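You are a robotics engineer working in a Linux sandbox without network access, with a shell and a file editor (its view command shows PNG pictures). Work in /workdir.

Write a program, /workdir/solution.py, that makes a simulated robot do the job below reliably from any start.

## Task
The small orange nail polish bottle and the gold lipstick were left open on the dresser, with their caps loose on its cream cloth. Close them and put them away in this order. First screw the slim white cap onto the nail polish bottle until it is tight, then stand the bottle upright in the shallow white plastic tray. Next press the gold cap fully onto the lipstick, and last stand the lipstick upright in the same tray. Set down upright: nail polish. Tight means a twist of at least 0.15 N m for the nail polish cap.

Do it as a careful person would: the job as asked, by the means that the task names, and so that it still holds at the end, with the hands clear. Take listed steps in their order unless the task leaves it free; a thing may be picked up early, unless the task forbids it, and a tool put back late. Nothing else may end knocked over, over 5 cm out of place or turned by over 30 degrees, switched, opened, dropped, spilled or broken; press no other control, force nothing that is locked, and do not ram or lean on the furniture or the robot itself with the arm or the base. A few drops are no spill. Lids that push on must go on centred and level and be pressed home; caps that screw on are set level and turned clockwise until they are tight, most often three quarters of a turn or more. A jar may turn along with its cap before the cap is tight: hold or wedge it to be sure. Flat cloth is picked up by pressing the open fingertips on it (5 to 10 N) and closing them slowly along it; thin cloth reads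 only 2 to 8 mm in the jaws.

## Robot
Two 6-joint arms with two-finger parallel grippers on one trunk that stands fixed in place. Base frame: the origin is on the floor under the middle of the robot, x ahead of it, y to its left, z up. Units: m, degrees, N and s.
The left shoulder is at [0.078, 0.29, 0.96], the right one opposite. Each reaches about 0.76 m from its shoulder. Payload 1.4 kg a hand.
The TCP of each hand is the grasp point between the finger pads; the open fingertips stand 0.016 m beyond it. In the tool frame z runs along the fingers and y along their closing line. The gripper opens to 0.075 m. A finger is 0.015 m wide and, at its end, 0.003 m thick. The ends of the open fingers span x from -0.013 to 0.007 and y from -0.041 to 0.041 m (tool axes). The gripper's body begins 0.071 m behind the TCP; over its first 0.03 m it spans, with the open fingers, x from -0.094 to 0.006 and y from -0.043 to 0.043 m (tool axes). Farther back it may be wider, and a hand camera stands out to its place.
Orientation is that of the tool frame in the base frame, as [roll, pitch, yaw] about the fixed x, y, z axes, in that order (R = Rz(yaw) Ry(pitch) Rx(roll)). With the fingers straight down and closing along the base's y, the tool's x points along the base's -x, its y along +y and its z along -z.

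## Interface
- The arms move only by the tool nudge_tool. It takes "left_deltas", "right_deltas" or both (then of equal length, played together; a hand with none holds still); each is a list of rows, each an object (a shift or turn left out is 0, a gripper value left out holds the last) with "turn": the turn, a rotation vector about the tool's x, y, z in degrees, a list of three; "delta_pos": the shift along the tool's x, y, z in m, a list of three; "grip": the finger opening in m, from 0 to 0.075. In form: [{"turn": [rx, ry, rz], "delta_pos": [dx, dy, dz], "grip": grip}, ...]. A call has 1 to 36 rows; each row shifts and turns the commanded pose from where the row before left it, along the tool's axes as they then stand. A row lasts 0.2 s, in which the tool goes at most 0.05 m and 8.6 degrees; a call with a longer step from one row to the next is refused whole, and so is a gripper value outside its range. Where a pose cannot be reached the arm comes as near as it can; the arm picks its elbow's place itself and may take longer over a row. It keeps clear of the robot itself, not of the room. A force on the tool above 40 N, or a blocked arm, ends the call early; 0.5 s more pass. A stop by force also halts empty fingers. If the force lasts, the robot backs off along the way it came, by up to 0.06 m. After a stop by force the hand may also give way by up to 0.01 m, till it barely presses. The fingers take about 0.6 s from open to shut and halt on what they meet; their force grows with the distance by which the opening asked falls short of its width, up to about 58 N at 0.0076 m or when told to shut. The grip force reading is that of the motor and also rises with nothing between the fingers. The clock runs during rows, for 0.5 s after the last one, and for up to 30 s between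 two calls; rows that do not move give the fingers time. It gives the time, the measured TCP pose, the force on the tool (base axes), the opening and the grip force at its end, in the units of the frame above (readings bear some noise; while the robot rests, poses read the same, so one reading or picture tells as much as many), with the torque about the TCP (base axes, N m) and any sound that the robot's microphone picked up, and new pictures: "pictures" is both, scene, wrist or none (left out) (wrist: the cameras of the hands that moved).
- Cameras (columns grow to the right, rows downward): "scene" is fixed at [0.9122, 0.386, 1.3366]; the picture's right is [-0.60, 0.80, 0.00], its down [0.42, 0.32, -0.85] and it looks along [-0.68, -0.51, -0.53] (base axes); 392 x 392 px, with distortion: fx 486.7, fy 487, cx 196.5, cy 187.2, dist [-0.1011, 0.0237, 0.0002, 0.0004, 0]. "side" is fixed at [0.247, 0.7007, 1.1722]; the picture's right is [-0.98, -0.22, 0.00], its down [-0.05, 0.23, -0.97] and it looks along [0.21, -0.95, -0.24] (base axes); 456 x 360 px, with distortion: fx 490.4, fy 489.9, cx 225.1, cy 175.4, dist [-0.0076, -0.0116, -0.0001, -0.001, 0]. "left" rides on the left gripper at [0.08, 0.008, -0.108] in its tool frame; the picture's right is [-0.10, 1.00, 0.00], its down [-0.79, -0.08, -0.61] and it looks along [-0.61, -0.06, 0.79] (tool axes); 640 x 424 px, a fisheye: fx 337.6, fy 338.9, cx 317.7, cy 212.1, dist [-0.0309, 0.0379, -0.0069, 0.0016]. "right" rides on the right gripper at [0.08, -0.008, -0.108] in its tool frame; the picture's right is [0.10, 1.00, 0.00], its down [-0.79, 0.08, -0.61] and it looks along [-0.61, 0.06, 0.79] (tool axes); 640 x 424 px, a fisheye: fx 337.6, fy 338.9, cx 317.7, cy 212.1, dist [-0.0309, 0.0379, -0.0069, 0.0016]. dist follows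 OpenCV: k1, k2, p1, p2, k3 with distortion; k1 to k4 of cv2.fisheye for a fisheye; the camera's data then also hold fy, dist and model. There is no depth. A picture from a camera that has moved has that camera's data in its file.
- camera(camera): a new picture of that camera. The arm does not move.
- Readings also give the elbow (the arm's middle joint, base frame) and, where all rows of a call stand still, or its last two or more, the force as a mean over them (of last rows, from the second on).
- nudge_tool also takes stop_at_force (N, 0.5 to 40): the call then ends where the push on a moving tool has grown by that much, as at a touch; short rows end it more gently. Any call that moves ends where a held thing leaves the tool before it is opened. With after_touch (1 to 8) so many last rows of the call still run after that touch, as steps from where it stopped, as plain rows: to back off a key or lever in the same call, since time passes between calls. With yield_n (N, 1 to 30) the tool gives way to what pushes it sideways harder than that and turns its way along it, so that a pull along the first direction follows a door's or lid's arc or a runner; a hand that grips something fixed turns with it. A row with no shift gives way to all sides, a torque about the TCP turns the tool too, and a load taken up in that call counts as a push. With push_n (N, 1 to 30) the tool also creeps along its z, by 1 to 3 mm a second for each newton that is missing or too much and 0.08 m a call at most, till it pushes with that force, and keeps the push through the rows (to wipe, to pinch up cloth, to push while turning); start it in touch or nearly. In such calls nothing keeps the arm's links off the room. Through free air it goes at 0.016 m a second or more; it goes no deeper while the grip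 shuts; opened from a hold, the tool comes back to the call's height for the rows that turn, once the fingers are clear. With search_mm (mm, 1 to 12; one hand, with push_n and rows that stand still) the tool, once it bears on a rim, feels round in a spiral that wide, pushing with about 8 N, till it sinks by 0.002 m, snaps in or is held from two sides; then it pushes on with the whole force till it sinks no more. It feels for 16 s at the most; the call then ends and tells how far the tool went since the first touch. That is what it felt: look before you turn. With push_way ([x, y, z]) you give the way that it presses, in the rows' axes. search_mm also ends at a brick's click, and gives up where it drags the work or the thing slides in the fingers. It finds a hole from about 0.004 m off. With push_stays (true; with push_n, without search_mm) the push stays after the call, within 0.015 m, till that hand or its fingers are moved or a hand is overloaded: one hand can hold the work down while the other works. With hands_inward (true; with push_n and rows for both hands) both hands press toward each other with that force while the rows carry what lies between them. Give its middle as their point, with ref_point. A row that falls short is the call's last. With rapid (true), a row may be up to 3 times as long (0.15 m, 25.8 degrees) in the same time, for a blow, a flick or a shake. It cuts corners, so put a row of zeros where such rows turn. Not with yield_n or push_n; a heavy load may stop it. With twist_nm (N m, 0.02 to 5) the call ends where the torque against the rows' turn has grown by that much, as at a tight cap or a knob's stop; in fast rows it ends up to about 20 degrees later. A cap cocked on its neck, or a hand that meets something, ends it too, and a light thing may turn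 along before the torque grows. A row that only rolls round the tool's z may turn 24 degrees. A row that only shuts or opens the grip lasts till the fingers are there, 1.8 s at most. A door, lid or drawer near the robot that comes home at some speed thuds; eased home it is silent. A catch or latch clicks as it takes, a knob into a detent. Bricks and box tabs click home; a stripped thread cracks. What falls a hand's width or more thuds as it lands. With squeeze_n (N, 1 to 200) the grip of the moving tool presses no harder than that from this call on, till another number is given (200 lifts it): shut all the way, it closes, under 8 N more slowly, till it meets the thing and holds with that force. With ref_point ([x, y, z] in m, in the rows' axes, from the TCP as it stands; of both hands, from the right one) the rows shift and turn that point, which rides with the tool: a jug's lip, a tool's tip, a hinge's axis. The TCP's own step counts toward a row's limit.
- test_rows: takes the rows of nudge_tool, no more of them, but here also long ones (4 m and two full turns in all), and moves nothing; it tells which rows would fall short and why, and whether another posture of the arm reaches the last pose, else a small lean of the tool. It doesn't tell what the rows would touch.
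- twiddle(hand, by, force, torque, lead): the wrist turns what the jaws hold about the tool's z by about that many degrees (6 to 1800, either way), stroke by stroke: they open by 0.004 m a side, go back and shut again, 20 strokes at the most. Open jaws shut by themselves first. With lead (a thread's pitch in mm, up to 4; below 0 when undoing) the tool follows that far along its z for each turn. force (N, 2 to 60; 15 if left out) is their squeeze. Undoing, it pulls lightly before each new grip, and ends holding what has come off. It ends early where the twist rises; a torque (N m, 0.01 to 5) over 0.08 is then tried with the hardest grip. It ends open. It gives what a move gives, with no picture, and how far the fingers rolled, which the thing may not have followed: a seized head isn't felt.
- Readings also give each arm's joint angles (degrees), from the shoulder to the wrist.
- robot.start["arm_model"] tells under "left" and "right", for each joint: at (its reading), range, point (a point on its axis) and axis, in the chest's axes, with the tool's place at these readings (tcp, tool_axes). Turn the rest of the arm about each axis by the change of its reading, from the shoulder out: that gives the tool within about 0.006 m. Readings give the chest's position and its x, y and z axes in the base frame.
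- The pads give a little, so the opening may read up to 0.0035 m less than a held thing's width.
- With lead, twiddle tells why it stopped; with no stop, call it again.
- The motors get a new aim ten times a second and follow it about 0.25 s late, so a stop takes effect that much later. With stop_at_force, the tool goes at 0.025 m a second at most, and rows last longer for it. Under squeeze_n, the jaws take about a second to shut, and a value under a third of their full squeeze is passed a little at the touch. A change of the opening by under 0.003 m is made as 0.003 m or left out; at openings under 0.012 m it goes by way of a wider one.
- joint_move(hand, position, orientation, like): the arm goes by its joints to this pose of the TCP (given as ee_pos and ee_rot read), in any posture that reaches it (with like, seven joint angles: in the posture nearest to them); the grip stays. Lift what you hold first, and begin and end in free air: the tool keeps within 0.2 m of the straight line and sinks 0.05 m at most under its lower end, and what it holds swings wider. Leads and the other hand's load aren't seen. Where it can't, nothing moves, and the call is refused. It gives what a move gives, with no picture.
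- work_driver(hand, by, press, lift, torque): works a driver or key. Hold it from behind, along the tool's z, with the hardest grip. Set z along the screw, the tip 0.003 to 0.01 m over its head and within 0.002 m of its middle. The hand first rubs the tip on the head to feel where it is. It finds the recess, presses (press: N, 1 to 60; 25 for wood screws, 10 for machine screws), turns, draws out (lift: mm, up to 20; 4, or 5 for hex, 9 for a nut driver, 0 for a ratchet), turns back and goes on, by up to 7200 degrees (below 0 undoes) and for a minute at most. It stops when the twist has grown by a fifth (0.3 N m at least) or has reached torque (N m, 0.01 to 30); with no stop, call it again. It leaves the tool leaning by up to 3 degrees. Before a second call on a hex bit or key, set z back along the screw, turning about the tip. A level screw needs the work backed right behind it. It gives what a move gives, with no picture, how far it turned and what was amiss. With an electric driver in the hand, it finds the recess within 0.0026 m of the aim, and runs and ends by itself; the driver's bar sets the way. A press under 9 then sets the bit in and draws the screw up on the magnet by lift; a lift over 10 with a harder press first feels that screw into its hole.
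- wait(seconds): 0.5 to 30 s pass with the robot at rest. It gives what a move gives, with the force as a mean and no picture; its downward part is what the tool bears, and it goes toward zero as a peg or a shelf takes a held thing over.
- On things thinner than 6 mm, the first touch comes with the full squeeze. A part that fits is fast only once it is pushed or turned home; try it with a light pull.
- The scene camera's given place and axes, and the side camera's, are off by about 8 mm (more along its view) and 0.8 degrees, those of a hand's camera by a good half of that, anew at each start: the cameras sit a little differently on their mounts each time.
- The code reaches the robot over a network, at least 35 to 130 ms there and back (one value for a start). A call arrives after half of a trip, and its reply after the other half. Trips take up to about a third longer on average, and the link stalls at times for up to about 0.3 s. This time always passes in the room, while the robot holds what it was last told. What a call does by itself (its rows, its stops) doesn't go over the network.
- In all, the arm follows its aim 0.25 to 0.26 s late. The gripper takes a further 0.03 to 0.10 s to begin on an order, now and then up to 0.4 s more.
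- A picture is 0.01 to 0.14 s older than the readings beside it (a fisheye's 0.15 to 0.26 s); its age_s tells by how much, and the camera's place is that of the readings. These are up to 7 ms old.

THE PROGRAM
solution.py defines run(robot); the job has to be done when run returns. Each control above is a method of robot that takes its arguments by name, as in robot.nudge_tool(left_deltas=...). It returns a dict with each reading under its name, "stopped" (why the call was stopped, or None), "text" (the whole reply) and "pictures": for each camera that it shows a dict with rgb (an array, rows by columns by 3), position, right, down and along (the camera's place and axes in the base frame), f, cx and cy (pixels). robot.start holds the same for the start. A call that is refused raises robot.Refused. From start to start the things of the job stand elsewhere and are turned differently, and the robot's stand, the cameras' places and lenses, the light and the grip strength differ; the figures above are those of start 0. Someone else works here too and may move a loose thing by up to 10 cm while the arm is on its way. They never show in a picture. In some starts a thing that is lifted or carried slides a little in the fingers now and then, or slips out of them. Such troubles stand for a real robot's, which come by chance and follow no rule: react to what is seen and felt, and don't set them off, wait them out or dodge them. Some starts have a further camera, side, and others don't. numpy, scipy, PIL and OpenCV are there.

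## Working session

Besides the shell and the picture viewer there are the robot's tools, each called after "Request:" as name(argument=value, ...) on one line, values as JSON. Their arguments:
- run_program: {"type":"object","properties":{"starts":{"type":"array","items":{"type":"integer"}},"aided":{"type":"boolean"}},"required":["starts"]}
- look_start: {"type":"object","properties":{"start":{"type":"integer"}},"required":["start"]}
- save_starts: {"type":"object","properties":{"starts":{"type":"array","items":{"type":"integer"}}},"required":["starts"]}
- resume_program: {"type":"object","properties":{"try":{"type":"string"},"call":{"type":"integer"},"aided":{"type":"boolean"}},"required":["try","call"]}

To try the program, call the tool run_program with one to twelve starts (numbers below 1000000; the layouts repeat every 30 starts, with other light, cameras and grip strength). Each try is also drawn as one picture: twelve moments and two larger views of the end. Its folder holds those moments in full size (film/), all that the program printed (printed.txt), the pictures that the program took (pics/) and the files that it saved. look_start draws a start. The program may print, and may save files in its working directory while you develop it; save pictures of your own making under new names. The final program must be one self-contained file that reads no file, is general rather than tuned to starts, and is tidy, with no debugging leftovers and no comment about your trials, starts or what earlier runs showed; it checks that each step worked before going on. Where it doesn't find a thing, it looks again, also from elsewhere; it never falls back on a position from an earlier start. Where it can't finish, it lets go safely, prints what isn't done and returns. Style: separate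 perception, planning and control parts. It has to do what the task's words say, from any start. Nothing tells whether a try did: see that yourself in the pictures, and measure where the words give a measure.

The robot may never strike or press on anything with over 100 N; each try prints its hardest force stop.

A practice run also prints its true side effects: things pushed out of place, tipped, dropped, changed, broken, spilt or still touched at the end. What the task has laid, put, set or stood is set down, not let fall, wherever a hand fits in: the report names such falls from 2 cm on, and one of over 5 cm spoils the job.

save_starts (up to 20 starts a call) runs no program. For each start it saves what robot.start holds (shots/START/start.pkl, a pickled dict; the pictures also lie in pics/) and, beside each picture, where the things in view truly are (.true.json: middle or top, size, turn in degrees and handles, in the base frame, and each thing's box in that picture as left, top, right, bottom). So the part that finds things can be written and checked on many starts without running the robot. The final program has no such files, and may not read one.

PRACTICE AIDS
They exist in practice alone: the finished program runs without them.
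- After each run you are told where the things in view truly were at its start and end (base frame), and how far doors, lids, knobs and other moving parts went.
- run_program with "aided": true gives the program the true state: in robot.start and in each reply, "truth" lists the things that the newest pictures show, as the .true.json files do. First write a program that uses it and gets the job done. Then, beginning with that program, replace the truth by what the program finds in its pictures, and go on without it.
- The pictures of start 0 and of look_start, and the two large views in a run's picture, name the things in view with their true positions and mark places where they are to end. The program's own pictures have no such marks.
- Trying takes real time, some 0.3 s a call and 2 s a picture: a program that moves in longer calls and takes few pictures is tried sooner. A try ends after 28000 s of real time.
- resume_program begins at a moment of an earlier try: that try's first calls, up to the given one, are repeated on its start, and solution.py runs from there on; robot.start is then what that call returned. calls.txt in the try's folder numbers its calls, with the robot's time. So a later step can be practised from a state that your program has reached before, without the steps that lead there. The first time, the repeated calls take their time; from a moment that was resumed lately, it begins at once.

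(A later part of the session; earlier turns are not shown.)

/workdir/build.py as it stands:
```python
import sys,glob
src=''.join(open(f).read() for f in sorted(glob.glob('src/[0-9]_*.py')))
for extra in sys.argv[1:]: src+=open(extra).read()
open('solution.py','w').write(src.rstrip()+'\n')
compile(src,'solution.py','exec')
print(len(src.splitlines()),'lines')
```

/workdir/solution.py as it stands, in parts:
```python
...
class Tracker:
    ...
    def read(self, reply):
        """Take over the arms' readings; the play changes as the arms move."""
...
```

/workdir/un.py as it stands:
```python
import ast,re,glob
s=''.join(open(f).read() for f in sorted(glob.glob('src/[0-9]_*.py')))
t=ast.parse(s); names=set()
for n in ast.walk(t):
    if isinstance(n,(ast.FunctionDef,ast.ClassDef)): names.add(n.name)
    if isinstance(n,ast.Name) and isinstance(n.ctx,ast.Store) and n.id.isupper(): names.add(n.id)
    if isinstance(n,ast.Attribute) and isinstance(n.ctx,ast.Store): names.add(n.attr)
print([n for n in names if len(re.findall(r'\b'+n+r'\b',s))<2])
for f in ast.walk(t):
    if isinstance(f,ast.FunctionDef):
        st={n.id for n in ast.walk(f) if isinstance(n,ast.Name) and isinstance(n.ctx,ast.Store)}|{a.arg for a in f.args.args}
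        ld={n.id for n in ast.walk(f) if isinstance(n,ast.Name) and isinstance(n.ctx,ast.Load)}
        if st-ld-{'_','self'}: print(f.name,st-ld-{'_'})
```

Request:
run_program(starts=[297,298,299,300,312,321], aided=true)

```text
start 297: the program ran to its end; ended at 342 s after 232 calls; force stops 0; side effects: none; picture: runs/049_start297/film.png
truly, at the start (base frame, m): nail polish middle [0.499, 0.072, 0.824], turned 12.0 degrees; pod tray top [0.423, -0.046, 0.806], turned 48.0 degrees; lipstick middle [0.604, 0.007, 0.835], turned -42.0 degrees; music box winding key middle [0.437, -0.149, 0.842], turned to -0.0 degrees (shut 0.0, open 360.0); pod tray middle [0.423, -0.046, 0.819], turned 48.0 degrees; music box swan middle [0.511, -0.177, 0.915], turned to 0.1 degrees (shut 0.0, open 360.0); music box middle [0.512, -0.179, 0.835], turned -112.0 degrees; nail polish cap middle [0.608, 0.191, 0.818], turned -42.0 degrees; silk flower basket middle [0.635, -0.176, 0.961], turned -42.0 degrees; lipstick cap middle [0.683, 0.125, 0.824], turned -42.0 degrees
truly, at the end (base frame, m): nail polish middle [0.397, -0.074, 0.828], turned 23.0 degrees; pod tray top [0.423, -0.046, 0.806], turned 48.0 degrees; lipstick middle [0.604, 0.007, 0.835], turned -42.0 degrees; nail polish cap middle [0.397, -0.074, 0.859], turned 45.0 degrees; pod tray middle [0.423, -0.046, 0.819], turned 48.0 degrees; music box winding key middle [0.437, -0.149, 0.842], turned to -0.0 degrees (shut 0.0, open 360.0); music box swan middle [0.511, -0.177, 0.915], turned to 0.1 degrees (shut 0.0, open 360.0); music box middle [0.512, -0.179, 0.835], turned -112.0 degrees; silk flower basket middle [0.635, -0.176, 0.961], turned -42.0 degrees; dresser top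 right drawer middle [0.574, 0.021, 0.623], slid to 0.0 (shut 0.0, open 0.349); lipstick cap middle [0.683, 0.125, 0.824], turned -42.0 degrees; dresser lamp knob middle [0.738, 0.026, 0.82], turned to 0.0 degrees (shut 0.0, open 90.0); lace runner middle [0.755, 0.097, 0.801], turned -42.0 degrees; dresser lamp middle [0.789, -0.019, 1.031], turned -132.0 degrees
truly, parts that move: music box winding key turns from 0 (shut) to 360 (open) degrees: -0 at the start, -0 to -0 on the way, -0 at the end; music box swan turns from 0 (shut) to 360 (open) degrees: 0.1 at the start, 0.1 to 0.1 on the way, 0.1 at the end; dresser lamp knob turns from 0 (shut) to 90 (open) degrees: 0 at the start, 0 to 0 on the way, 0 at the end; dresser top right drawer slides from 0 (shut) to 349 (open) mm: 0 at the start, 0 to 0 on the way, 0 at the end; dresser top left drawer slides from 0 (shut) to 349 (open) mm: 0 at the start, 0 to 0 on the way, 0 at the end
Trying to screw the white cap tight: injected false alarm
neck bare: False
calls 232 cpu 29

start 298: the program ran to its end; ended at 341 s after 224 calls; force stops 0; side effects: none; picture: runs/049_start298/film.png
truly, at the start (base frame, m): nail polish middle [0.449, 0.04, 0.824], turned -80.0 degrees; pod tray top [0.367, -0.076, 0.806], turned 47.0 degrees; lipstick middle [0.549, -0.026, 0.835], turned -43.0 degrees; music box winding key middle [0.379, -0.179, 0.842], turned to -0.0 degrees (shut 0.0, open 360.0); pod tray middle [0.367, -0.076, 0.819], turned 47.0 degrees; music box swan middle [0.453, -0.208, 0.915], turned to 0.1 degrees (shut 0.0, open 360.0); music box middle [0.454, -0.21, 0.835], turned -113.0 degrees; nail polish cap middle [0.555, 0.159, 0.818], turned -43.0 degrees; lipstick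 cap middle [0.629, 0.091, 0.824], turned -43.0 degrees; silk flower basket middle [0.577, -0.21, 0.961], turned -43.0 degrees
truly, at the end (base frame, m): nail polish middle [0.332, -0.106, 0.828], turned -36.0 degrees; pod tray top [0.362, -0.071, 0.806], turned 45.0 degrees; lipstick middle [0.549, -0.026, 0.835], turned -43.0 degrees; nail polish cap middle [0.332, -0.106, 0.859], turned 77.0 degrees; music box winding key middle [0.379, -0.179, 0.842], turned to -0.0 degrees (shut 0.0, open 360.0); pod tray middle [0.362, -0.071, 0.819], turned 45.0 degrees; music box swan middle [0.453, -0.208, 0.915], turned to 0.1 degrees (shut 0.0, open 360.0); music box middle [0.454, -0.21, 0.835], turned -113.0 degrees; silk flower basket middle [0.577, -0.21, 0.961], turned -43.0 degrees; dresser top right drawer middle [0.518, -0.011, 0.623], slid to 0.0 (shut 0.0, open 0.349); lipstick cap middle [0.629, 0.091, 0.824], turned -43.0 degrees; dresser lamp knob middle [0.683, -0.009, 0.82], turned to 0.0 degrees (shut 0.0, open 90.0); lace runner middle [0.701, 0.062, 0.801], turned -43.0 degrees
truly, parts that move: music box winding key turns from 0 (shut) to 360 (open) degrees: -0 at the start, -0 to -0 on the way, -0 at the end; music box swan turns from 0 (shut) to 360 (open) degrees: 0.1 at the start, 0.1 to 0.1 on the way, 0.1 at the end; dresser lamp knob turns from 0 (shut) to 90 (open) degrees: 0 at the start, 0 to 0 on the way, 0 at the end; dresser top right drawer slides from 0 (shut) to 349 (open) mm: 0 at the start, 0 to 0 on the way, 0 at the end; dresser top left drawer slides from 0 (shut) to 349 (open) mm: 0 at the start, 0 to 0 on the way, 0 at the end
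Trying to set the white cap on the nail polish: injected false alarm
neck bare: False
Trying to stand the nail polish in the tray: stopped in row 11 (right hand): the held thing left the tool; the commanded pose is now the measured one
calls 224 cpu 33

start 299: the program ran to its end; ended at 311 s after 202 calls; force stops 0; side effects: none; picture: runs/049_start299/film.png
truly, at the start (base frame, m): nail polish middle [0.5, 0.038, 0.824], turned -143.0 degrees; pod tray top [0.386, -0.073, 0.806], turned 41.0 degrees; lipstick middle [0.572, -0.043, 0.835], turned -49.0 degrees; music box winding key middle [0.387, -0.177, 0.842], turned to -0.0 degrees (shut 0.0, open 360.0); pod tray middle [0.386, -0.073, 0.819], turned 41.0 degrees; music box swan middle [0.457, -0.214, 0.915], turned to 0.1 degrees (shut 0.0, open 360.0); music box middle [0.459, -0.216, 0.835], turned -119.0 degrees; nail polish cap middle [0.598, 0.14, 0.818], turned -49.0 degrees; silk flower basket middle [0.581, -0.228, 0.961], turned -49.0 degrees; lipstick cap middle [0.664, 0.065, 0.824], turned -49.0 degrees
truly, at the end (base frame, m): nail polish middle [0.359, -0.099, 0.828], turned -122.0 degrees; pod tray top [0.386, -0.073, 0.806], turned 41.0 degrees; lipstick middle [0.572, -0.043, 0.835], turned -49.0 degrees; nail polish cap middle [0.359, -0.099, 0.859], turned 42.0 degrees; pod tray middle [0.386, -0.073, 0.819], turned 41.0 degrees; music box winding key middle [0.387, -0.177, 0.842], turned to -0.0 degrees (shut 0.0, open 360.0); music box swan middle [0.457, -0.214, 0.915], turned to 0.1 degrees (shut 0.0, open 360.0); music box middle [0.459, -0.216, 0.835], turned -119.0 degrees; silk flower basket middle [0.581, -0.228, 0.961], turned -49.0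 degrees; dresser top right drawer middle [0.543, -0.025, 0.623], slid to 0.0 (shut 0.0, open 0.349); lipstick cap middle [0.664, 0.065, 0.824], turned -49.0 degrees; dresser lamp knob middle [0.707, -0.04, 0.82], turned to 0.0 degrees (shut 0.0, open 90.0); lace runner middle [0.733, 0.029, 0.801], turned -49.0 degrees; dresser lamp middle [0.752, -0.091, 1.031], turned -139.0 degrees
truly, parts that move: music box winding key turns from 0 (shut) to 360 (open) degrees: -0 at the start, -0 to -0 on the way, -0 at the end; music box swan turns from 0 (shut) to 360 (open) degrees: 0.1 at the start, 0.1 to 0.1 on the way, 0.1 at the end; dresser lamp knob turns from 0 (shut) to 90 (open) degrees: 0 at the start, 0 to 0 on the way, 0 at the end; dresser top right drawer slides from 0 (shut) to 349 (open) mm: 0 at the start, 0 to 0 on the way, 0 at the end; dresser top left drawer slides from 0 (shut) to 349 (open) mm: 0 at the start, 0 to 0 on the way, 0 at the end
Trying to set the white cap on the nail polish: injected drop
neck bare: True
calls 202 cpu 29

start 300: the program ran to its end; ended at 311 s after 192 calls; force stops 0; side effects: none; picture: runs/049_start300/film.png
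truly, at the start (base frame, m): nail polish middle [0.498, 0.042, 0.824], turned 34.0 degrees; pod tray top [0.376, -0.111, 0.806], turned -146.0 degrees; lipstick middle [0.57, -0.04, 0.835], turned -131.0 degrees; pod tray middle [0.376, -0.111, 0.819], turned -146.0 degrees; music box winding key middle [0.403, -0.201, 0.842], turned to -0.0 degrees (shut 0.0, open 360.0); music box swan middle [0.474, -0.236, 0.915], turned to 0.1 degrees (shut 0.0, open 360.0); music box middle [0.476, -0.238, 0.835], turned -117.0 degrees; silk flower basket middle [0.598, -0.247, 0.961], turned -47.0 degrees
truly, at the end (base frame, m): nail polish middle [0.349, -0.138, 0.828], turned 51.0 degrees; pod tray top [0.376, -0.111, 0.806], turned -146.0 degrees; lipstick middle [0.57, -0.04, 0.835], turned -131.0 degrees; nail polish cap middle [0.349, -0.138, 0.859], turned 36.0 degrees; pod tray middle [0.376, -0.111, 0.819], turned -146.0 degrees; music box winding key middle [0.403, -0.201, 0.842], turned to -0.0 degrees (shut 0.0, open 360.0); music box swan middle [0.474, -0.236, 0.915], turned to 0.1 degrees (shut 0.0, open 360.0); music box middle [0.476, -0.238, 0.835], turned -117.0 degrees; silk flower basket middle [0.598, -0.247, 0.961], turned -47.0 degrees; dresser top right drawer middle [0.554, -0.045, 0.623], slid to 0.0 (shut 0.0, open 0.349); lipstick cap middle [0.672, 0.049, 0.824], turned -47.0 degrees; dresser lamp knob middle [0.719, -0.055, 0.82], turned to 0.0 degrees (shut 0.0, open 90.0); lace runner middle [0.742, 0.015, 0.801], turned -47.0 degrees
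truly, parts that move: music box winding key turns from 0 (shut) to 360 (open) degrees: -0 at the start, -0 to -0 on the way, -0 at the end; music box swan turns from 0 (shut) to 360 (open) degrees: 0.1 at the start, 0.1 to 0.1 on the way, 0.1 at the end; dresser lamp knob turns from 0 (shut) to 90 (open) degrees: 0 at the start, 0 to 0 on the way, 0 at the end; dresser top right drawer slides from 0 (shut) to 349 (open) mm: 0 at the start, 0 to 0 on the way, 0 at the end
Trying to set the white cap on the nail polish: injected drop
neck bare: True
calls 192 cpu 28

start 312: the program ran to its end; ended at 302 s after 210 calls; force stops 0; side effects: none; picture: runs/049_start312/film.png
truly, at the start (base frame, m): nail polish middle [0.475, -0.058, 0.824], turned 153.0 degrees; pod tray top [0.384, -0.169, 0.806], turned 40.0 degrees; lipstick middle [0.571, -0.143, 0.835], turned -50.0 degrees; music box winding key middle [0.383, -0.272, 0.842], turned to -0.0 degrees (shut 0.0, open 360.0); pod tray middle [0.384, -0.169, 0.819], turned 40.0 degrees; music box swan middle [0.452, -0.311, 0.915], turned to 0.1 degrees (shut 0.0, open 360.0); music box middle [0.453, -0.313, 0.835], turned -120.0 degrees; silk flower basket middle [0.575, -0.329, 0.961], turned -50.0 degrees; nail polish cap middle [0.602, 0.039, 0.818], turned -50.0 degrees
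truly, at the end (base frame, m): nail polish middle [0.359, -0.197, 0.828], turned -162.0 degrees; pod tray top [0.384, -0.169, 0.806], turned 40.0 degrees; lipstick middle [0.571, -0.143, 0.835], turned -50.0 degrees; nail polish cap middle [0.359, -0.197, 0.859], turned 74.0 degrees; music box winding key middle [0.383, -0.272, 0.842], turned to -0.0 degrees (shut 0.0, open 360.0); pod tray middle [0.384, -0.169, 0.819], turned 40.0 degrees; music box swan middle [0.452, -0.311, 0.915], turned to 0.1 degrees (shut 0.0, open 360.0); music box middle [0.453, -0.313, 0.835], turned -120.0 degrees; silk flower basket middle [0.575, -0.329, 0.961], turned -50.0 degrees; dresser top right drawer middle [0.543, -0.125, 0.623], slid to 0.0 (shut 0.0, open 0.349); lipstick cap middle [0.666, -0.038, 0.824], turned -50.0 degrees; dresser lamp knob middle [0.706, -0.145, 0.82], turned to 0.0 degrees (shut 0.0, open 90.0); lace runner middle [0.733, -0.077, 0.801], turned -50.0 degrees; dresser lamp middle [0.749, -0.197, 1.031], turned -140.0 degrees
truly, parts that move: music box winding key turns from 0 (shut) to 360 (open) degrees: -0 at the start, -0 to -0 on the way, -0 at the end; music box swan turns from 0 (shut) to 360 (open) degrees: 0.1 at the start, 0.1 to 0.1 on the way, 0.1 at the end; dresser lamp knob turns from 0 (shut) to 90 (open) degrees: 0 at the start, 0 to 0 on the way, 0 at the end; dresser top right drawer slides from 0 (shut) to 349 (open) mm: 0 at the start, 0 to 0 on the way, 0 at the end; dresser top left drawer slides from 0 (shut) to 349 (open) mm: 0 at the start, 0 to 0 on the way, 0 at the end
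Trying to screw the white cap tight: injected false alarm
neck bare: False
calls 210 cpu 28

start 321: the program ran to its end; ended at 255 s after 178 calls; force stops 0; side effects: none; picture: runs/049_start321/film.png
truly, at the start (base frame, m): nail polish middle [0.579, 0.066, 0.824], turned 121.0 degrees; pod tray top [0.459, -0.06, 0.806], turned 48.0 degrees; lipstick middle [0.64, -0.007, 0.835], turned -42.0 degrees; music box winding key middle [0.473, -0.163, 0.842], turned to -0.0 degrees (shut 0.0, open 360.0); pod tray middle [0.459, -0.06, 0.819], turned 48.0 degrees; music box swan middle [0.547, -0.191, 0.915], turned to 0.1 degrees (shut 0.0, open 360.0); music box middle [0.549, -0.193, 0.835], turned -112.0 degrees; nail polish cap middle [0.644, 0.177, 0.818], turned -42.0 degrees
truly, at the end (base frame, m): nail polish middle [0.441, -0.091, 0.828], turned 124.0 degrees; pod tray top [0.459, -0.06, 0.806], turned 48.0 degrees; lipstick middle [0.64, -0.007, 0.835], turned -42.0 degrees; nail polish cap middle [0.441, -0.091, 0.859], turned 45.0 degrees; music box winding key middle [0.473, -0.163, 0.842], turned to -0.0 degrees (shut 0.0, open 360.0); pod tray middle [0.459, -0.06, 0.819], turned 48.0 degrees; music box swan middle [0.547, -0.191, 0.915], turned to 0.1 degrees (shut 0.0, open 360.0); music box middle [0.549, -0.193, 0.835], turned -112.0 degrees; silk flower basket middle [0.672, -0.191, 0.961], turned -42.0 degrees; dresser top right drawer middle [0.61, 0.007, 0.623], slid to 0.0 (shut 0.0, open 0.349); lipstick cap middle [0.718, 0.111, 0.824], turned -42.0 degrees; dresser lamp knob middle [0.774, 0.011, 0.82], turned to 0.0 degrees (shut 0.0, open 90.0); lace runner middle [0.791, 0.083, 0.801], turned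 -42.0 degrees; dresser lamp middle [0.825, -0.033, 1.031], turned -132.0 degrees
truly, parts that move: music box winding key turns from 0 (shut) to 360 (open) degrees: -0 at the start, -0 to -0 on the way, -0 at the end; music box swan turns from 0 (shut) to 360 (open) degrees: 0.1 at the start, 0.1 to 0.1 on the way, 0.1 at the end; dresser lamp knob turns from 0 (shut) to 90 (open) degrees: 0 at the start, 0 to 0 on the way, 0 at the end; dresser top right drawer slides from 0 (shut) to 349 (open) mm: 0 at the start, 0 to 0 on the way, 0 at the end
Trying to set the white cap on the nail polish: injected false alarm
neck bare: False
calls 178 cpu 22
```

```bash
cd /workdir && python3 build.py && rm -rf src_v6 && cp -r src src_v6 && cp solution.py solution_v6_final.py && python3 un.py; awk 'length>120' solution.py | wc -l; grep -n "open(\|pickle\|truth\|inject" solution.py
```

```text
2297 lines
['__getitem__']
0
```

Request:
run_program(starts=[330,331,332,333,334,335,336,337,338,339], aided=false)

```text
start 330: the program ran to its end; ended at 491 s after 325 calls; force stops 0; side effects: none; picture: runs/050_start330/film.png
truly, at the start (base frame, m): nail polish middle [0.498, 0.042, 0.824], turned 34.0 degrees; pod tray top [0.376, -0.111, 0.806], turned -146.0 degrees; lipstick middle [0.57, -0.04, 0.835], turned -131.0 degrees; music box winding key middle [0.403, -0.201, 0.842], turned to -0.0 degrees (shut 0.0, open 360.0); music box swan middle [0.474, -0.236, 0.915], turned to 0.1 degrees (shut 0.0, open 360.0); pod tray middle [0.376, -0.111, 0.819], turned -146.0 degrees; music box middle [0.476, -0.238, 0.835], turned -117.0 degrees; nail polish cap middle [0.604, 0.122, 0.818], turned -47.0 degrees; silk flower basket middle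 [0.598, -0.247, 0.961], turned -47.0 degrees; lipstick cap middle [0.672, 0.049, 0.824], turned -47.0 degrees
truly, at the end (base frame, m): nail polish middle [0.347, -0.134, 0.828], turned 51.0 degrees; lipstick middle [0.408, -0.096, 0.839], turned -146.0 degrees; nail polish cap middle [0.347, -0.134, 0.859], turned 51.0 degrees; music box winding key middle [0.403, -0.201, 0.842], turned to 0.0 degrees (shut 0.0, open 360.0); lipstick cap middle [0.408, -0.096, 0.855], turned -72.0 degrees; pod tray middle [0.376, -0.111, 0.819], turned -146.0 degrees; music box swan middle [0.475, -0.236, 0.915], turned to 0.1 degrees (shut 0.0, open 360.0); music box middle [0.476, -0.238, 0.835], turned -117.0 degrees; silk flower basket middle [0.599, -0.247, 0.961], turned -47.0 degrees
truly, parts that move: music box winding key turns from 0 (shut) to 360 (open) degrees: -0 at the start, -0 to -0 on the way, 0 at the end; music box swan turns from 0 (shut) to 360 (open) degrees: 0.1 at the start, 0.1 to 0.1 on the way, 0.1 at the end; dresser lamp knob turns from 0 (shut) to 90 (open) degrees: 0 at the start, 0 to 0 on the way, 0 at the end; dresser top right drawer slides from 0 (shut) to 349 (open) mm: 0 at the start, 0 to 0 on the way, 0 at the end; dresser top left drawer slides from 0 (shut) to 349 (open) mm: 0 at the start, 0 to 0 on the way, 0 at the end
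Done.

start 331: the program ran to its end; ended at 384 s after 269 calls; force stops 0; side effects: none; picture: runs/050_start331/film.png
truly, at the start (base frame, m): nail polish middle [0.477, -0.027, 0.824], turned 153.0 degrees; pod tray top [0.383, -0.135, 0.806], turned 42.0 degrees; lipstick middle [0.569, -0.102, 0.835], turned -48.0 degrees; music box winding key middle [0.386, -0.238, 0.842], turned to -0.0 degrees (shut 0.0, open 360.0); music box swan middle [0.456, -0.275, 0.915], turned to 0.1 degrees (shut 0.0, open 360.0); pod tray middle [0.383, -0.135, 0.819], turned 42.0 degrees; music box middle [0.457, -0.276, 0.835], turned -118.0 degrees; silk flower basket middle [0.58, -0.288, 0.961], turned -48.0 degrees; nail polish cap middle [0.593, 0.081, 0.818], turned -48.0 degrees; lipstick cap middle [0.66, 0.007, 0.824], turned -48.0 degrees
truly, at the end (base frame, m): nail polish middle [0.358, -0.161, 0.828], turned 156.0 degrees; pod tray top [0.383, -0.135, 0.806], turned 42.0 degrees; lipstick middle [0.411, -0.114, 0.839], turned -59.0 degrees; nail polish cap middle [0.358, -0.161, 0.859], turned 29.0 degrees; music box winding key middle [0.386, -0.238, 0.842], turned to 0.0 degrees (shut 0.0, open 360.0); lipstick cap middle [0.411, -0.114, 0.855], turned -71.0 degrees; music box swan middle [0.456, -0.275, 0.915], turned to 0.1 degrees (shut 0.0, open 360.0); pod tray middle [0.383, -0.135, 0.819], turned 42.0 degrees; music box middle [0.457, -0.276, 0.835], turned -118.0 degrees; silk flower basket middle [0.58, -0.288, 0.961], turned -48.0 degrees
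truly, parts that move: music box winding key turns from 0 (shut) to 360 (open) degrees: -0 at the start, -0 to -0 on the way, 0 at the end; music box swan turns from 0 (shut) to 360 (open) degrees: 0.1 at the start, 0.1 to 0.1 on the way, 0.1 at the end; dresser lamp knob turns from 0 (shut) to 90 (open) degrees: 0 at the start, 0 to 0 on the way, 0 at the end; dresser top right drawer slides from 0 (shut) to 349 (open) mm: 0 at the start, 0 to 0 on the way, 0 at the end; dresser top left drawer slides from 0 (shut) to 349 (open) mm: 0 at the start, 0 to 0 on the way, 0 at the end
Done.

start 332: the program ran to its end; ended at 385 s after 260 calls; force stops 0; side effects: none; picture: runs/050_start332/film.png
truly, at the start (base frame, m): nail polish middle [0.519, 0.122, 0.824], turned -22.0 degrees; pod tray top [0.444, -0.028, 0.806], turned 51.0 degrees; lipstick middle [0.575, 0.016, 0.835], turned 19.0 degrees; music box winding key middle [0.462, -0.13, 0.842], turned to -0.0 degrees (shut 0.0, open 360.0); pod tray middle [0.444, -0.028, 0.819], turned 51.0 degrees; music box swan middle [0.537, -0.155, 0.915], turned to 0.1 degrees (shut 0.0, open 360.0); music box middle [0.538, -0.157, 0.835], turned -109.0 degrees; nail polish cap middle [0.619, 0.217, 0.818], turned -39.0 degrees; lipstick cap middle [0.696, 0.154, 0.824], turned -39.0 degrees
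truly, at the end (base frame, m): nail polish middle [0.424, -0.058, 0.828], turned -16.0 degrees; pod tray top [0.444, -0.028, 0.806], turned 51.0 degrees; lipstick middle [0.466, 0.0, 0.839], turned 22.0 degrees; nail polish cap middle [0.424, -0.058, 0.859], turned 52.0 degrees; music box winding key middle [0.462, -0.13, 0.842], turned to -0.0 degrees (shut 0.0, open 360.0); music box swan middle [0.537, -0.155, 0.915], turned to 0.1 degrees (shut 0.0, open 360.0); lipstick cap middle [0.466, 0.0, 0.855], turned -64.0 degrees; pod tray middle [0.444, -0.028, 0.819], turned 51.0 degrees; music box middle [0.538, -0.157, 0.835], turned -109.0 degrees
truly, parts that move: music box winding key turns from 0 (shut) to 360 (open) degrees: -0 at the start, -0 to -0 on the way, -0 at the end; music box swan turns from 0 (shut) to 360 (open) degrees: 0.1 at the start, 0.1 to 0.1 on the way, 0.1 at the end; dresser lamp knob turns from 0 (shut) to 90 (open) degrees: 0 at the start, 0 to 0 on the way, 0 at the end; dresser top right drawer slides from 0 (shut) to 349 (open) mm: 0 at the start, 0 to 0 on the way, 0 at the end; dresser top left drawer slides from 0 (shut) to 349 (open) mm: 0 at the start, 0 to 0 on the way, 0 at the end
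Done.

start 333: the program ran to its end; ended at 391 s after 267 calls; force stops 0; side effects: none; picture: runs/050_start333/film.png
truly, at the start (base frame, m): nail polish middle [0.468, -0.054, 0.824], turned 11.0 degrees; pod tray top [0.378, -0.152, 0.806], turned 39.0 degrees; lipstick middle [0.566, -0.13, 0.835], turned -51.0 degrees; music box winding key middle [0.375, -0.256, 0.842], turned to -0.0 degrees (shut 0.0, open 360.0); music box swan middle [0.443, -0.296, 0.915], turned to 0.1 degrees (shut 0.0, open 360.0); pod tray middle [0.378, -0.152, 0.819], turned 39.0 degrees; music box middle [0.444, -0.298, 0.835], turned -121.0 degrees; silk flower basket middle [0.566, -0.316, 0.961], turned -51.0 degrees; nail polish cap middle [0.599, 0.051, 0.818], turned -51.0 degrees; lipstick cap middle [0.662, -0.027, 0.824], turned -51.0 degrees
truly, at the end (base frame, m): nail polish middle [0.351, -0.179, 0.828], turned 21.0 degrees; pod tray top [0.378, -0.152, 0.806], turned 39.0 degrees; lipstick middle [0.41, -0.134, 0.839], turned -62.0 degrees; nail polish cap middle [0.351, -0.179, 0.859], turned 38.0 degrees; music box winding key middle [0.375, -0.256, 0.842], turned to -0.0 degrees (shut 0.0, open 360.0); lipstick cap middle [0.41, -0.134, 0.855], turned -73.0 degrees; pod tray middle [0.378, -0.152, 0.819], turned 39.0 degrees; music box swan middle [0.443, -0.296, 0.915], turned to 0.1 degrees (shut 0.0, open 360.0); music box middle [0.444, -0.298, 0.835], turned -121.0 degrees; silk flower basket middle [0.566, -0.316, 0.961], turned -51.0 degrees
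truly, parts that move: music box winding key turns from 0 (shut) to 360 (open) degrees: -0 at the start, -0 to -0 on the way, -0 at the end; music box swan turns from 0 (shut) to 360 (open) degrees: 0.1 at the start, 0.1 to 0.1 on the way, 0.1 at the end; dresser lamp knob turns from 0 (shut) to 90 (open) degrees: 0 at the start, 0 to 0 on the way, 0 at the end; dresser top right drawer slides from 0 (shut) to 349 (open) mm: 0 at the start, 0 to 0 on the way, 0 at the end; dresser top left drawer slides from 0 (shut) to 349 (open) mm: 0 at the start, 0 to 0 on the way, 0 at the end
Done.

start 334: the program ran to its end; ended at 382 s after 247 calls; force stops 0; side effects: none; picture: runs/050_start334/film.png
truly, at the start (base frame, m): nail polish middle [0.47, 0.039, 0.824], turned 7.0 degrees; pod tray top [0.4, -0.075, 0.806], turned 48.0 degrees; lipstick middle [0.581, -0.022, 0.835], turned -42.0 degrees; music box winding key middle [0.414, -0.177, 0.842], turned to -0.0 degrees (shut 0.0, open 360.0); pod tray middle [0.4, -0.075, 0.819], turned 48.0 degrees; music box swan middle [0.488, -0.206, 0.915], turned to 0.1 degrees (shut 0.0, open 360.0); music box middle [0.489, -0.207, 0.835], turned -112.0 degrees; nail polish cap middle [0.584, 0.163, 0.818], turned -42.0 degrees; silk flower basket middle [0.612, -0.205, 0.961], turned -42.0 degrees; lipstick cap middle [0.659, 0.096, 0.824], turned -42.0 degrees
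truly, at the end (base frame, m): nail polish middle [0.378, -0.104, 0.828], turned 19.0 degrees; pod tray top [0.4, -0.075, 0.806], turned 48.0 degrees; lipstick middle [0.427, -0.054, 0.839], turned -55.0 degrees; nail polish cap middle [0.378, -0.104, 0.859], turned 50.0 degrees; music box winding key middle [0.414, -0.177, 0.842], turned to 0.0 degrees (shut 0.0, open 360.0); music box swan middle [0.488, -0.206, 0.915], turned to 0.1 degrees (shut 0.0, open 360.0); lipstick cap middle [0.427, -0.054, 0.855], turned -67.0 degrees; pod tray middle [0.4, -0.075, 0.819], turned 48.0 degrees; music box middle [0.489, -0.207, 0.835], turned -112.0 degrees; silk flower basket middle [0.612, -0.205, 0.961], turned -42.0 degrees
truly, parts that move: music box winding key turns from 0 (shut) to 360 (open) degrees: -0 at the start, -0 to -0 on the way, 0 at the end; music box swan turns from 0 (shut) to 360 (open) degrees: 0.1 at the start, 0.1 to 0.1 on the way, 0.1 at the end; dresser lamp knob turns from 0 (shut) to 90 (open) degrees: 0 at the start, 0 to 0 on the way, 0 at the end; dresser top right drawer slides from 0 (shut) to 349 (open) mm: 0 at the start, 0 to 0 on the way, 0 at the end; dresser top left drawer slides from 0 (shut) to 349 (open) mm: 0 at the start, 0 to 0 on the way, 0 at the end
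Done.

start 335: the program ran to its end; ended at 391 s after 264 calls; force stops 0; side effects: none; picture: runs/050_start335/film.png
truly, at the start (base frame, m): nail polish middle [0.475, 0.013, 0.824], turned -119.0 degrees; pod tray top [0.38, -0.104, 0.806], turned 39.0 degrees; lipstick middle [0.544, -0.068, 0.835], turned 141.0 degrees; music box winding key middle [0.377, -0.208, 0.842], turned to -0.0 degrees (shut 0.0, open 360.0); music box swan middle [0.446, -0.248, 0.915], turned to 0.1 degrees (shut 0.0, open 360.0); pod tray middle [0.38, -0.104, 0.819], turned 39.0 degrees; music box middle [0.447, -0.25, 0.835], turned -121.0 degrees; silk flower basket middle [0.568, -0.268, 0.961], turned -51.0 degrees; nail polish cap middle [0.602, 0.099, 0.818], turned -51.0 degrees
truly, at the end (base frame, m): nail polish middle [0.353, -0.127, 0.828], turned -97.0 degrees; pod tray top [0.38, -0.104, 0.806], turned 39.0 degrees; lipstick middle [0.41, -0.084, 0.839], turned 119.0 degrees; nail polish cap middle [0.353, -0.127, 0.859], turned 54.0 degrees; music box winding key middle [0.377, -0.208, 0.842], turned to -0.0 degrees (shut 0.0, open 360.0); music box swan middle [0.446, -0.248, 0.915], turned to 0.1 degrees (shut 0.0, open 360.0); lipstick cap middle [0.41, -0.084, 0.855], turned -62.0 degrees; pod tray middle [0.38, -0.104, 0.819], turned 39.0 degrees; music box middle [0.447, -0.25, 0.835], turned -121.0 degrees; silk flower basket middle [0.568, -0.268, 0.961], turned -51.0 degrees
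truly, parts that move: music box winding key turns from 0 (shut) to 360 (open) degrees: -0 at the start, -0 to -0 on the way, -0 at the end; music box swan turns from 0 (shut) to 360 (open) degrees: 0.1 at the start, 0.1 to 0.1 on the way, 0.1 at the end; dresser lamp knob turns from 0 (shut) to 90 (open) degrees: 0 at the start, 0 to 0 on the way, 0 at the end; dresser top right drawer slides from 0 (shut) to 349 (open) mm: 0 at the start, 0 to 0 on the way, 0 at the end
Done.

start 336: the program ran to its end; ended at 403 s after 271 calls; force stops 0; side effects: none; picture: runs/050_start336/film.png
truly, at the start (base frame, m): nail polish middle [0.474, -0.018, 0.824], turned 49.0 degrees; pod tray top [0.401, -0.145, 0.806], turned 43.0 degrees; lipstick middle [0.572, -0.073, 0.835], turned 108.0 degrees; music box winding key middle [0.407, -0.249, 0.842], turned to -0.0 degrees (shut 0.0, open 360.0); pod tray middle [0.401, -0.145, 0.819], turned 43.0 degrees; music box swan middle [0.478, -0.283, 0.915], turned to 0.1 degrees (shut 0.0, open 360.0); music box middle [0.479, -0.285, 0.835], turned -117.0 degrees; silk flower basket middle [0.602, -0.293, 0.961], turned -47.0 degrees; nail polish cap middle [0.605, 0.076, 0.818], turned -47.0 degrees; lipstick cap middle [0.674, 0.003, 0.824], turned -47.0 degrees
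truly, at the end (base frame, m): nail polish middle [0.376, -0.17, 0.828], turned 71.0 degrees; pod tray top [0.401, -0.145, 0.806], turned 43.0 degrees; lipstick middle [0.426, -0.124, 0.839], turned 95.0 degrees; nail polish cap middle [0.376, -0.17, 0.859], turned 50.0 degrees; music box winding key middle [0.407, -0.249, 0.842], turned to 0.0 degrees (shut 0.0, open 360.0); lipstick cap middle [0.426, -0.124, 0.855], turned -69.0 degrees; pod tray middle [0.401, -0.145, 0.819], turned 43.0 degrees; music box swan middle [0.478, -0.283, 0.915], turned to 0.1 degrees (shut 0.0, open 360.0); music box middle [0.479, -0.285, 0.835], turned -117.0 degrees; silk flower basket middle [0.602, -0.293, 0.961], turned -47.0 degrees
truly, parts that move: music box winding key turns from 0 (shut) to 360 (open) degrees: -0 at the start, -0 to -0 on the way, 0 at the end; music box swan turns from 0 (shut) to 360 (open) degrees: 0.1 at the start, 0.1 to 0.1 on the way, 0.1 at the end; dresser lamp knob turns from 0 (shut) to 90 (open) degrees: 0 at the start, 0 to 0 on the way, 0 at the end; dresser top right drawer slides from 0 (shut) to 349 (open) mm: 0 at the start, 0 to 0 on the way, 0 at the end; dresser top left drawer slides from 0 (shut) to 349 (open) mm: 0 at the start, 0 to 0 on the way, 0 at the end
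Done.

start 337: the program ran to its end; ended at 394 s after 264 calls; force stops 0; side effects: none; picture: runs/050_start337/film.png
truly, at the start (base frame, m): nail polish middle [0.504, 0.094, 0.824], turned -174.0 degrees; pod tray top [0.388, -0.049, 0.806], turned 48.0 degrees; lipstick middle [0.532, 0.001, 0.835], turned 139.0 degrees; music box winding key middle [0.402, -0.151, 0.842], turned to -0.0 degrees (shut 0.0, open 360.0); pod tray middle [0.388, -0.049, 0.819], turned 48.0 degrees; music box swan middle [0.476, -0.18, 0.915], turned to 0.1 degrees (shut 0.0, open 360.0); music box middle [0.477, -0.182, 0.835], turned -112.0 degrees; nail polish cap middle [0.574, 0.188, 0.818], turned -42.0 degrees; lipstick cap middle [0.648, 0.121, 0.824], turned -42.0 degrees; silk flower basket middle [0.6, -0.18, 0.961], turned -42.0 degrees
truly, at the end (base frame, m): nail polish middle [0.363, -0.078, 0.828], turned -157.0 degrees; pod tray top [0.388, -0.049, 0.806], turned 48.0 degrees; lipstick middle [0.415, -0.025, 0.839], turned 129.0 degrees; nail polish cap middle [0.363, -0.078, 0.859], turned 57.0 degrees; music box winding key middle [0.402, -0.151, 0.842], turned to 0.0 degrees (shut 0.0, open 360.0); music box swan middle [0.476, -0.18, 0.915], turned to 0.1 degrees (shut 0.0, open 360.0); pod tray middle [0.388, -0.049, 0.819], turned 48.0 degrees; lipstick cap middle [0.415, -0.025, 0.855], turned -61.0 degrees; music box middle [0.477, -0.182, 0.835], turned -112.0 degrees; silk flower basket middle [0.6, -0.18, 0.961], turned -42.0 degrees
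truly, parts that move: music box winding key turns from 0 (shut) to 360 (open) degrees: -0 at the start, -0 to -0 on the way, 0 at the end; music box swan turns from 0 (shut) to 360 (open) degrees: 0.1 at the start, 0.1 to 0.1 on the way, 0.1 at the end; dresser lamp knob turns from 0 (shut) to 90 (open) degrees: 0 at the start, 0 to 0 on the way, 0 at the end; dresser top right drawer slides from 0 (shut) to 349 (open) mm: 0 at the start, 0 to 0 on the way, 0 at the end
Done.

start 338: the program ran to its end; ended at 334 s after 227 calls; force stops 0; side effects: none; picture: runs/050_start338/film.png
truly, at the start (base frame, m): nail polish middle [0.525, 0.061, 0.824], turned -152.0 degrees; pod tray top [0.371, -0.064, 0.806], turned 40.0 degrees; lipstick middle [0.553, -0.025, 0.835], turned 119.0 degrees; music box winding key middle [0.398, -0.16, 0.842], turned to -0.0 degrees (shut 0.0, open 360.0); pod tray middle [0.371, -0.064, 0.819], turned 40.0 degrees; music box swan middle [0.467, -0.199, 0.915], turned to 0.1 degrees (shut 0.0, open 360.0); music box middle [0.468, -0.201, 0.835], turned -120.0 degrees; nail polish cap middle [0.618, 0.151, 0.818], turned -50.0 degrees; silk flower basket middle [0.59, -0.217, 0.961], turned -50.0 degrees; lipstick cap middle [0.681, 0.074, 0.824], turned -50.0 degrees
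truly, at the end (base frame, m): nail polish middle [0.346, -0.087, 0.828], turned -135.0 degrees; pod tray top [0.371, -0.064, 0.806], turned 40.0 degrees; lipstick middle [0.403, -0.045, 0.839], turned 107.0 degrees; nail polish cap middle [0.346, -0.087, 0.859], turned 54.0 degrees; music box winding key middle [0.398, -0.16, 0.842], turned to 0.0 degrees (shut 0.0, open 360.0); music box swan middle [0.467, -0.199, 0.915], turned to 0.1 degrees (shut 0.0, open 360.0); lipstick cap middle [0.403, -0.045, 0.855], turned -75.0 degrees; pod tray middle [0.371, -0.064, 0.819], turned 40.0 degrees; music box middle [0.468, -0.201, 0.835], turned -120.0 degrees; silk flower basket middle [0.59, -0.217, 0.961], turned -50.0 degrees
truly, parts that move: music box winding key turns from 0 (shut) to 360 (open) degrees: -0 at the start, -0 to -0 on the way, 0 at the end; music box swan turns from 0 (shut) to 360 (open) degrees: 0.1 at the start, 0.1 to 0.1 on the way, 0.1 at the end; dresser lamp knob turns from 0 (shut) to 90 (open) degrees: 0 at the start, 0 to 0 on the way, 0 at the end; dresser top right drawer slides from 0 (shut) to 349 (open) mm: 0 at the start, 0 to 0 on the way, 0 at the end
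Done.

start 339: the program ran to its end; ended at 368 s after 255 calls; force stops 0; side effects: none; picture: runs/050_start339/film.png
truly, at the start (base frame, m): nail polish middle [0.49, 0.057, 0.824], turned 22.0 degrees; pod tray top [0.407, -0.062, 0.806], turned 50.0 degrees; lipstick middle [0.586, -0.004, 0.835], turned -40.0 degrees; music box winding key middle [0.424, -0.164, 0.842], turned to -0.0 degrees (shut 0.0, open 360.0); pod tray middle [0.407, -0.062, 0.819], turned 50.0 degrees; music box swan middle [0.499, -0.19, 0.915], turned to 0.1 degrees (shut 0.0, open 360.0); music box middle [0.5, -0.192, 0.835], turned -110.0 degrees; nail polish cap middle [0.584, 0.181, 0.818], turned -40.0 degrees; lipstick cap middle [0.661, 0.116, 0.824], turned -40.0 degrees; silk flower basket middle [0.623, -0.186, 0.961], turned -40.0 degrees
truly, at the end (base frame, m): nail polish middle [0.382, -0.094, 0.828], turned 50.0 degrees; pod tray top [0.407, -0.062, 0.806], turned 50.0 degrees; lipstick middle [0.433, -0.038, 0.839], turned -49.0 degrees; nail polish cap middle [0.382, -0.094, 0.859], turned 64.0 degrees; music box winding key middle [0.424, -0.164, 0.842], turned to 0.0 degrees (shut 0.0, open 360.0); music box swan middle [0.498, -0.19, 0.915], turned to 0.1 degrees (shut 0.0, open 360.0); pod tray middle [0.407, -0.062, 0.819], turned 50.0 degrees; lipstick cap middle [0.433, -0.038, 0.855], turned -58.0 degrees; music box middle [0.5, -0.192, 0.835], turned -110.0 degrees; silk flower basket middle [0.623, -0.186, 0.961], turned -40.0 degrees
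truly, parts that move: music box winding key turns from 0 (shut) to 360 (open) degrees: -0 at the start, -0 to -0 on the way, 0 at the end; music box swan turns from 0 (shut) to 360 (open) degrees: 0.1 at the start, 0.1 to 0.1 on the way, 0.1 at the end; dresser lamp knob turns from 0 (shut) to 90 (open) degrees: 0 at the start, 0 to 0 on the way, 0 at the end; dresser top right drawer slides from 0 (shut) to 349 (open) mm: 0 at the start, 0 to 0 on the way, 0 at the end; dresser top left drawer slides from 0 (shut) to 349 (open) mm: 0 at the start, 0 to 0 on the way, 0 at the end
Done.
```

```bash
cd /workdir && cmp solution.py solution_v6_final.py && echo same && wc -l solution.py && python3 -c "import ast;ast.parse(open('solution.py').read());print('ok')" && grep -n "open(\|pickle\|imwrite\|truth" solution.py | head
```

```text
same
2295 solution.py
ok
```

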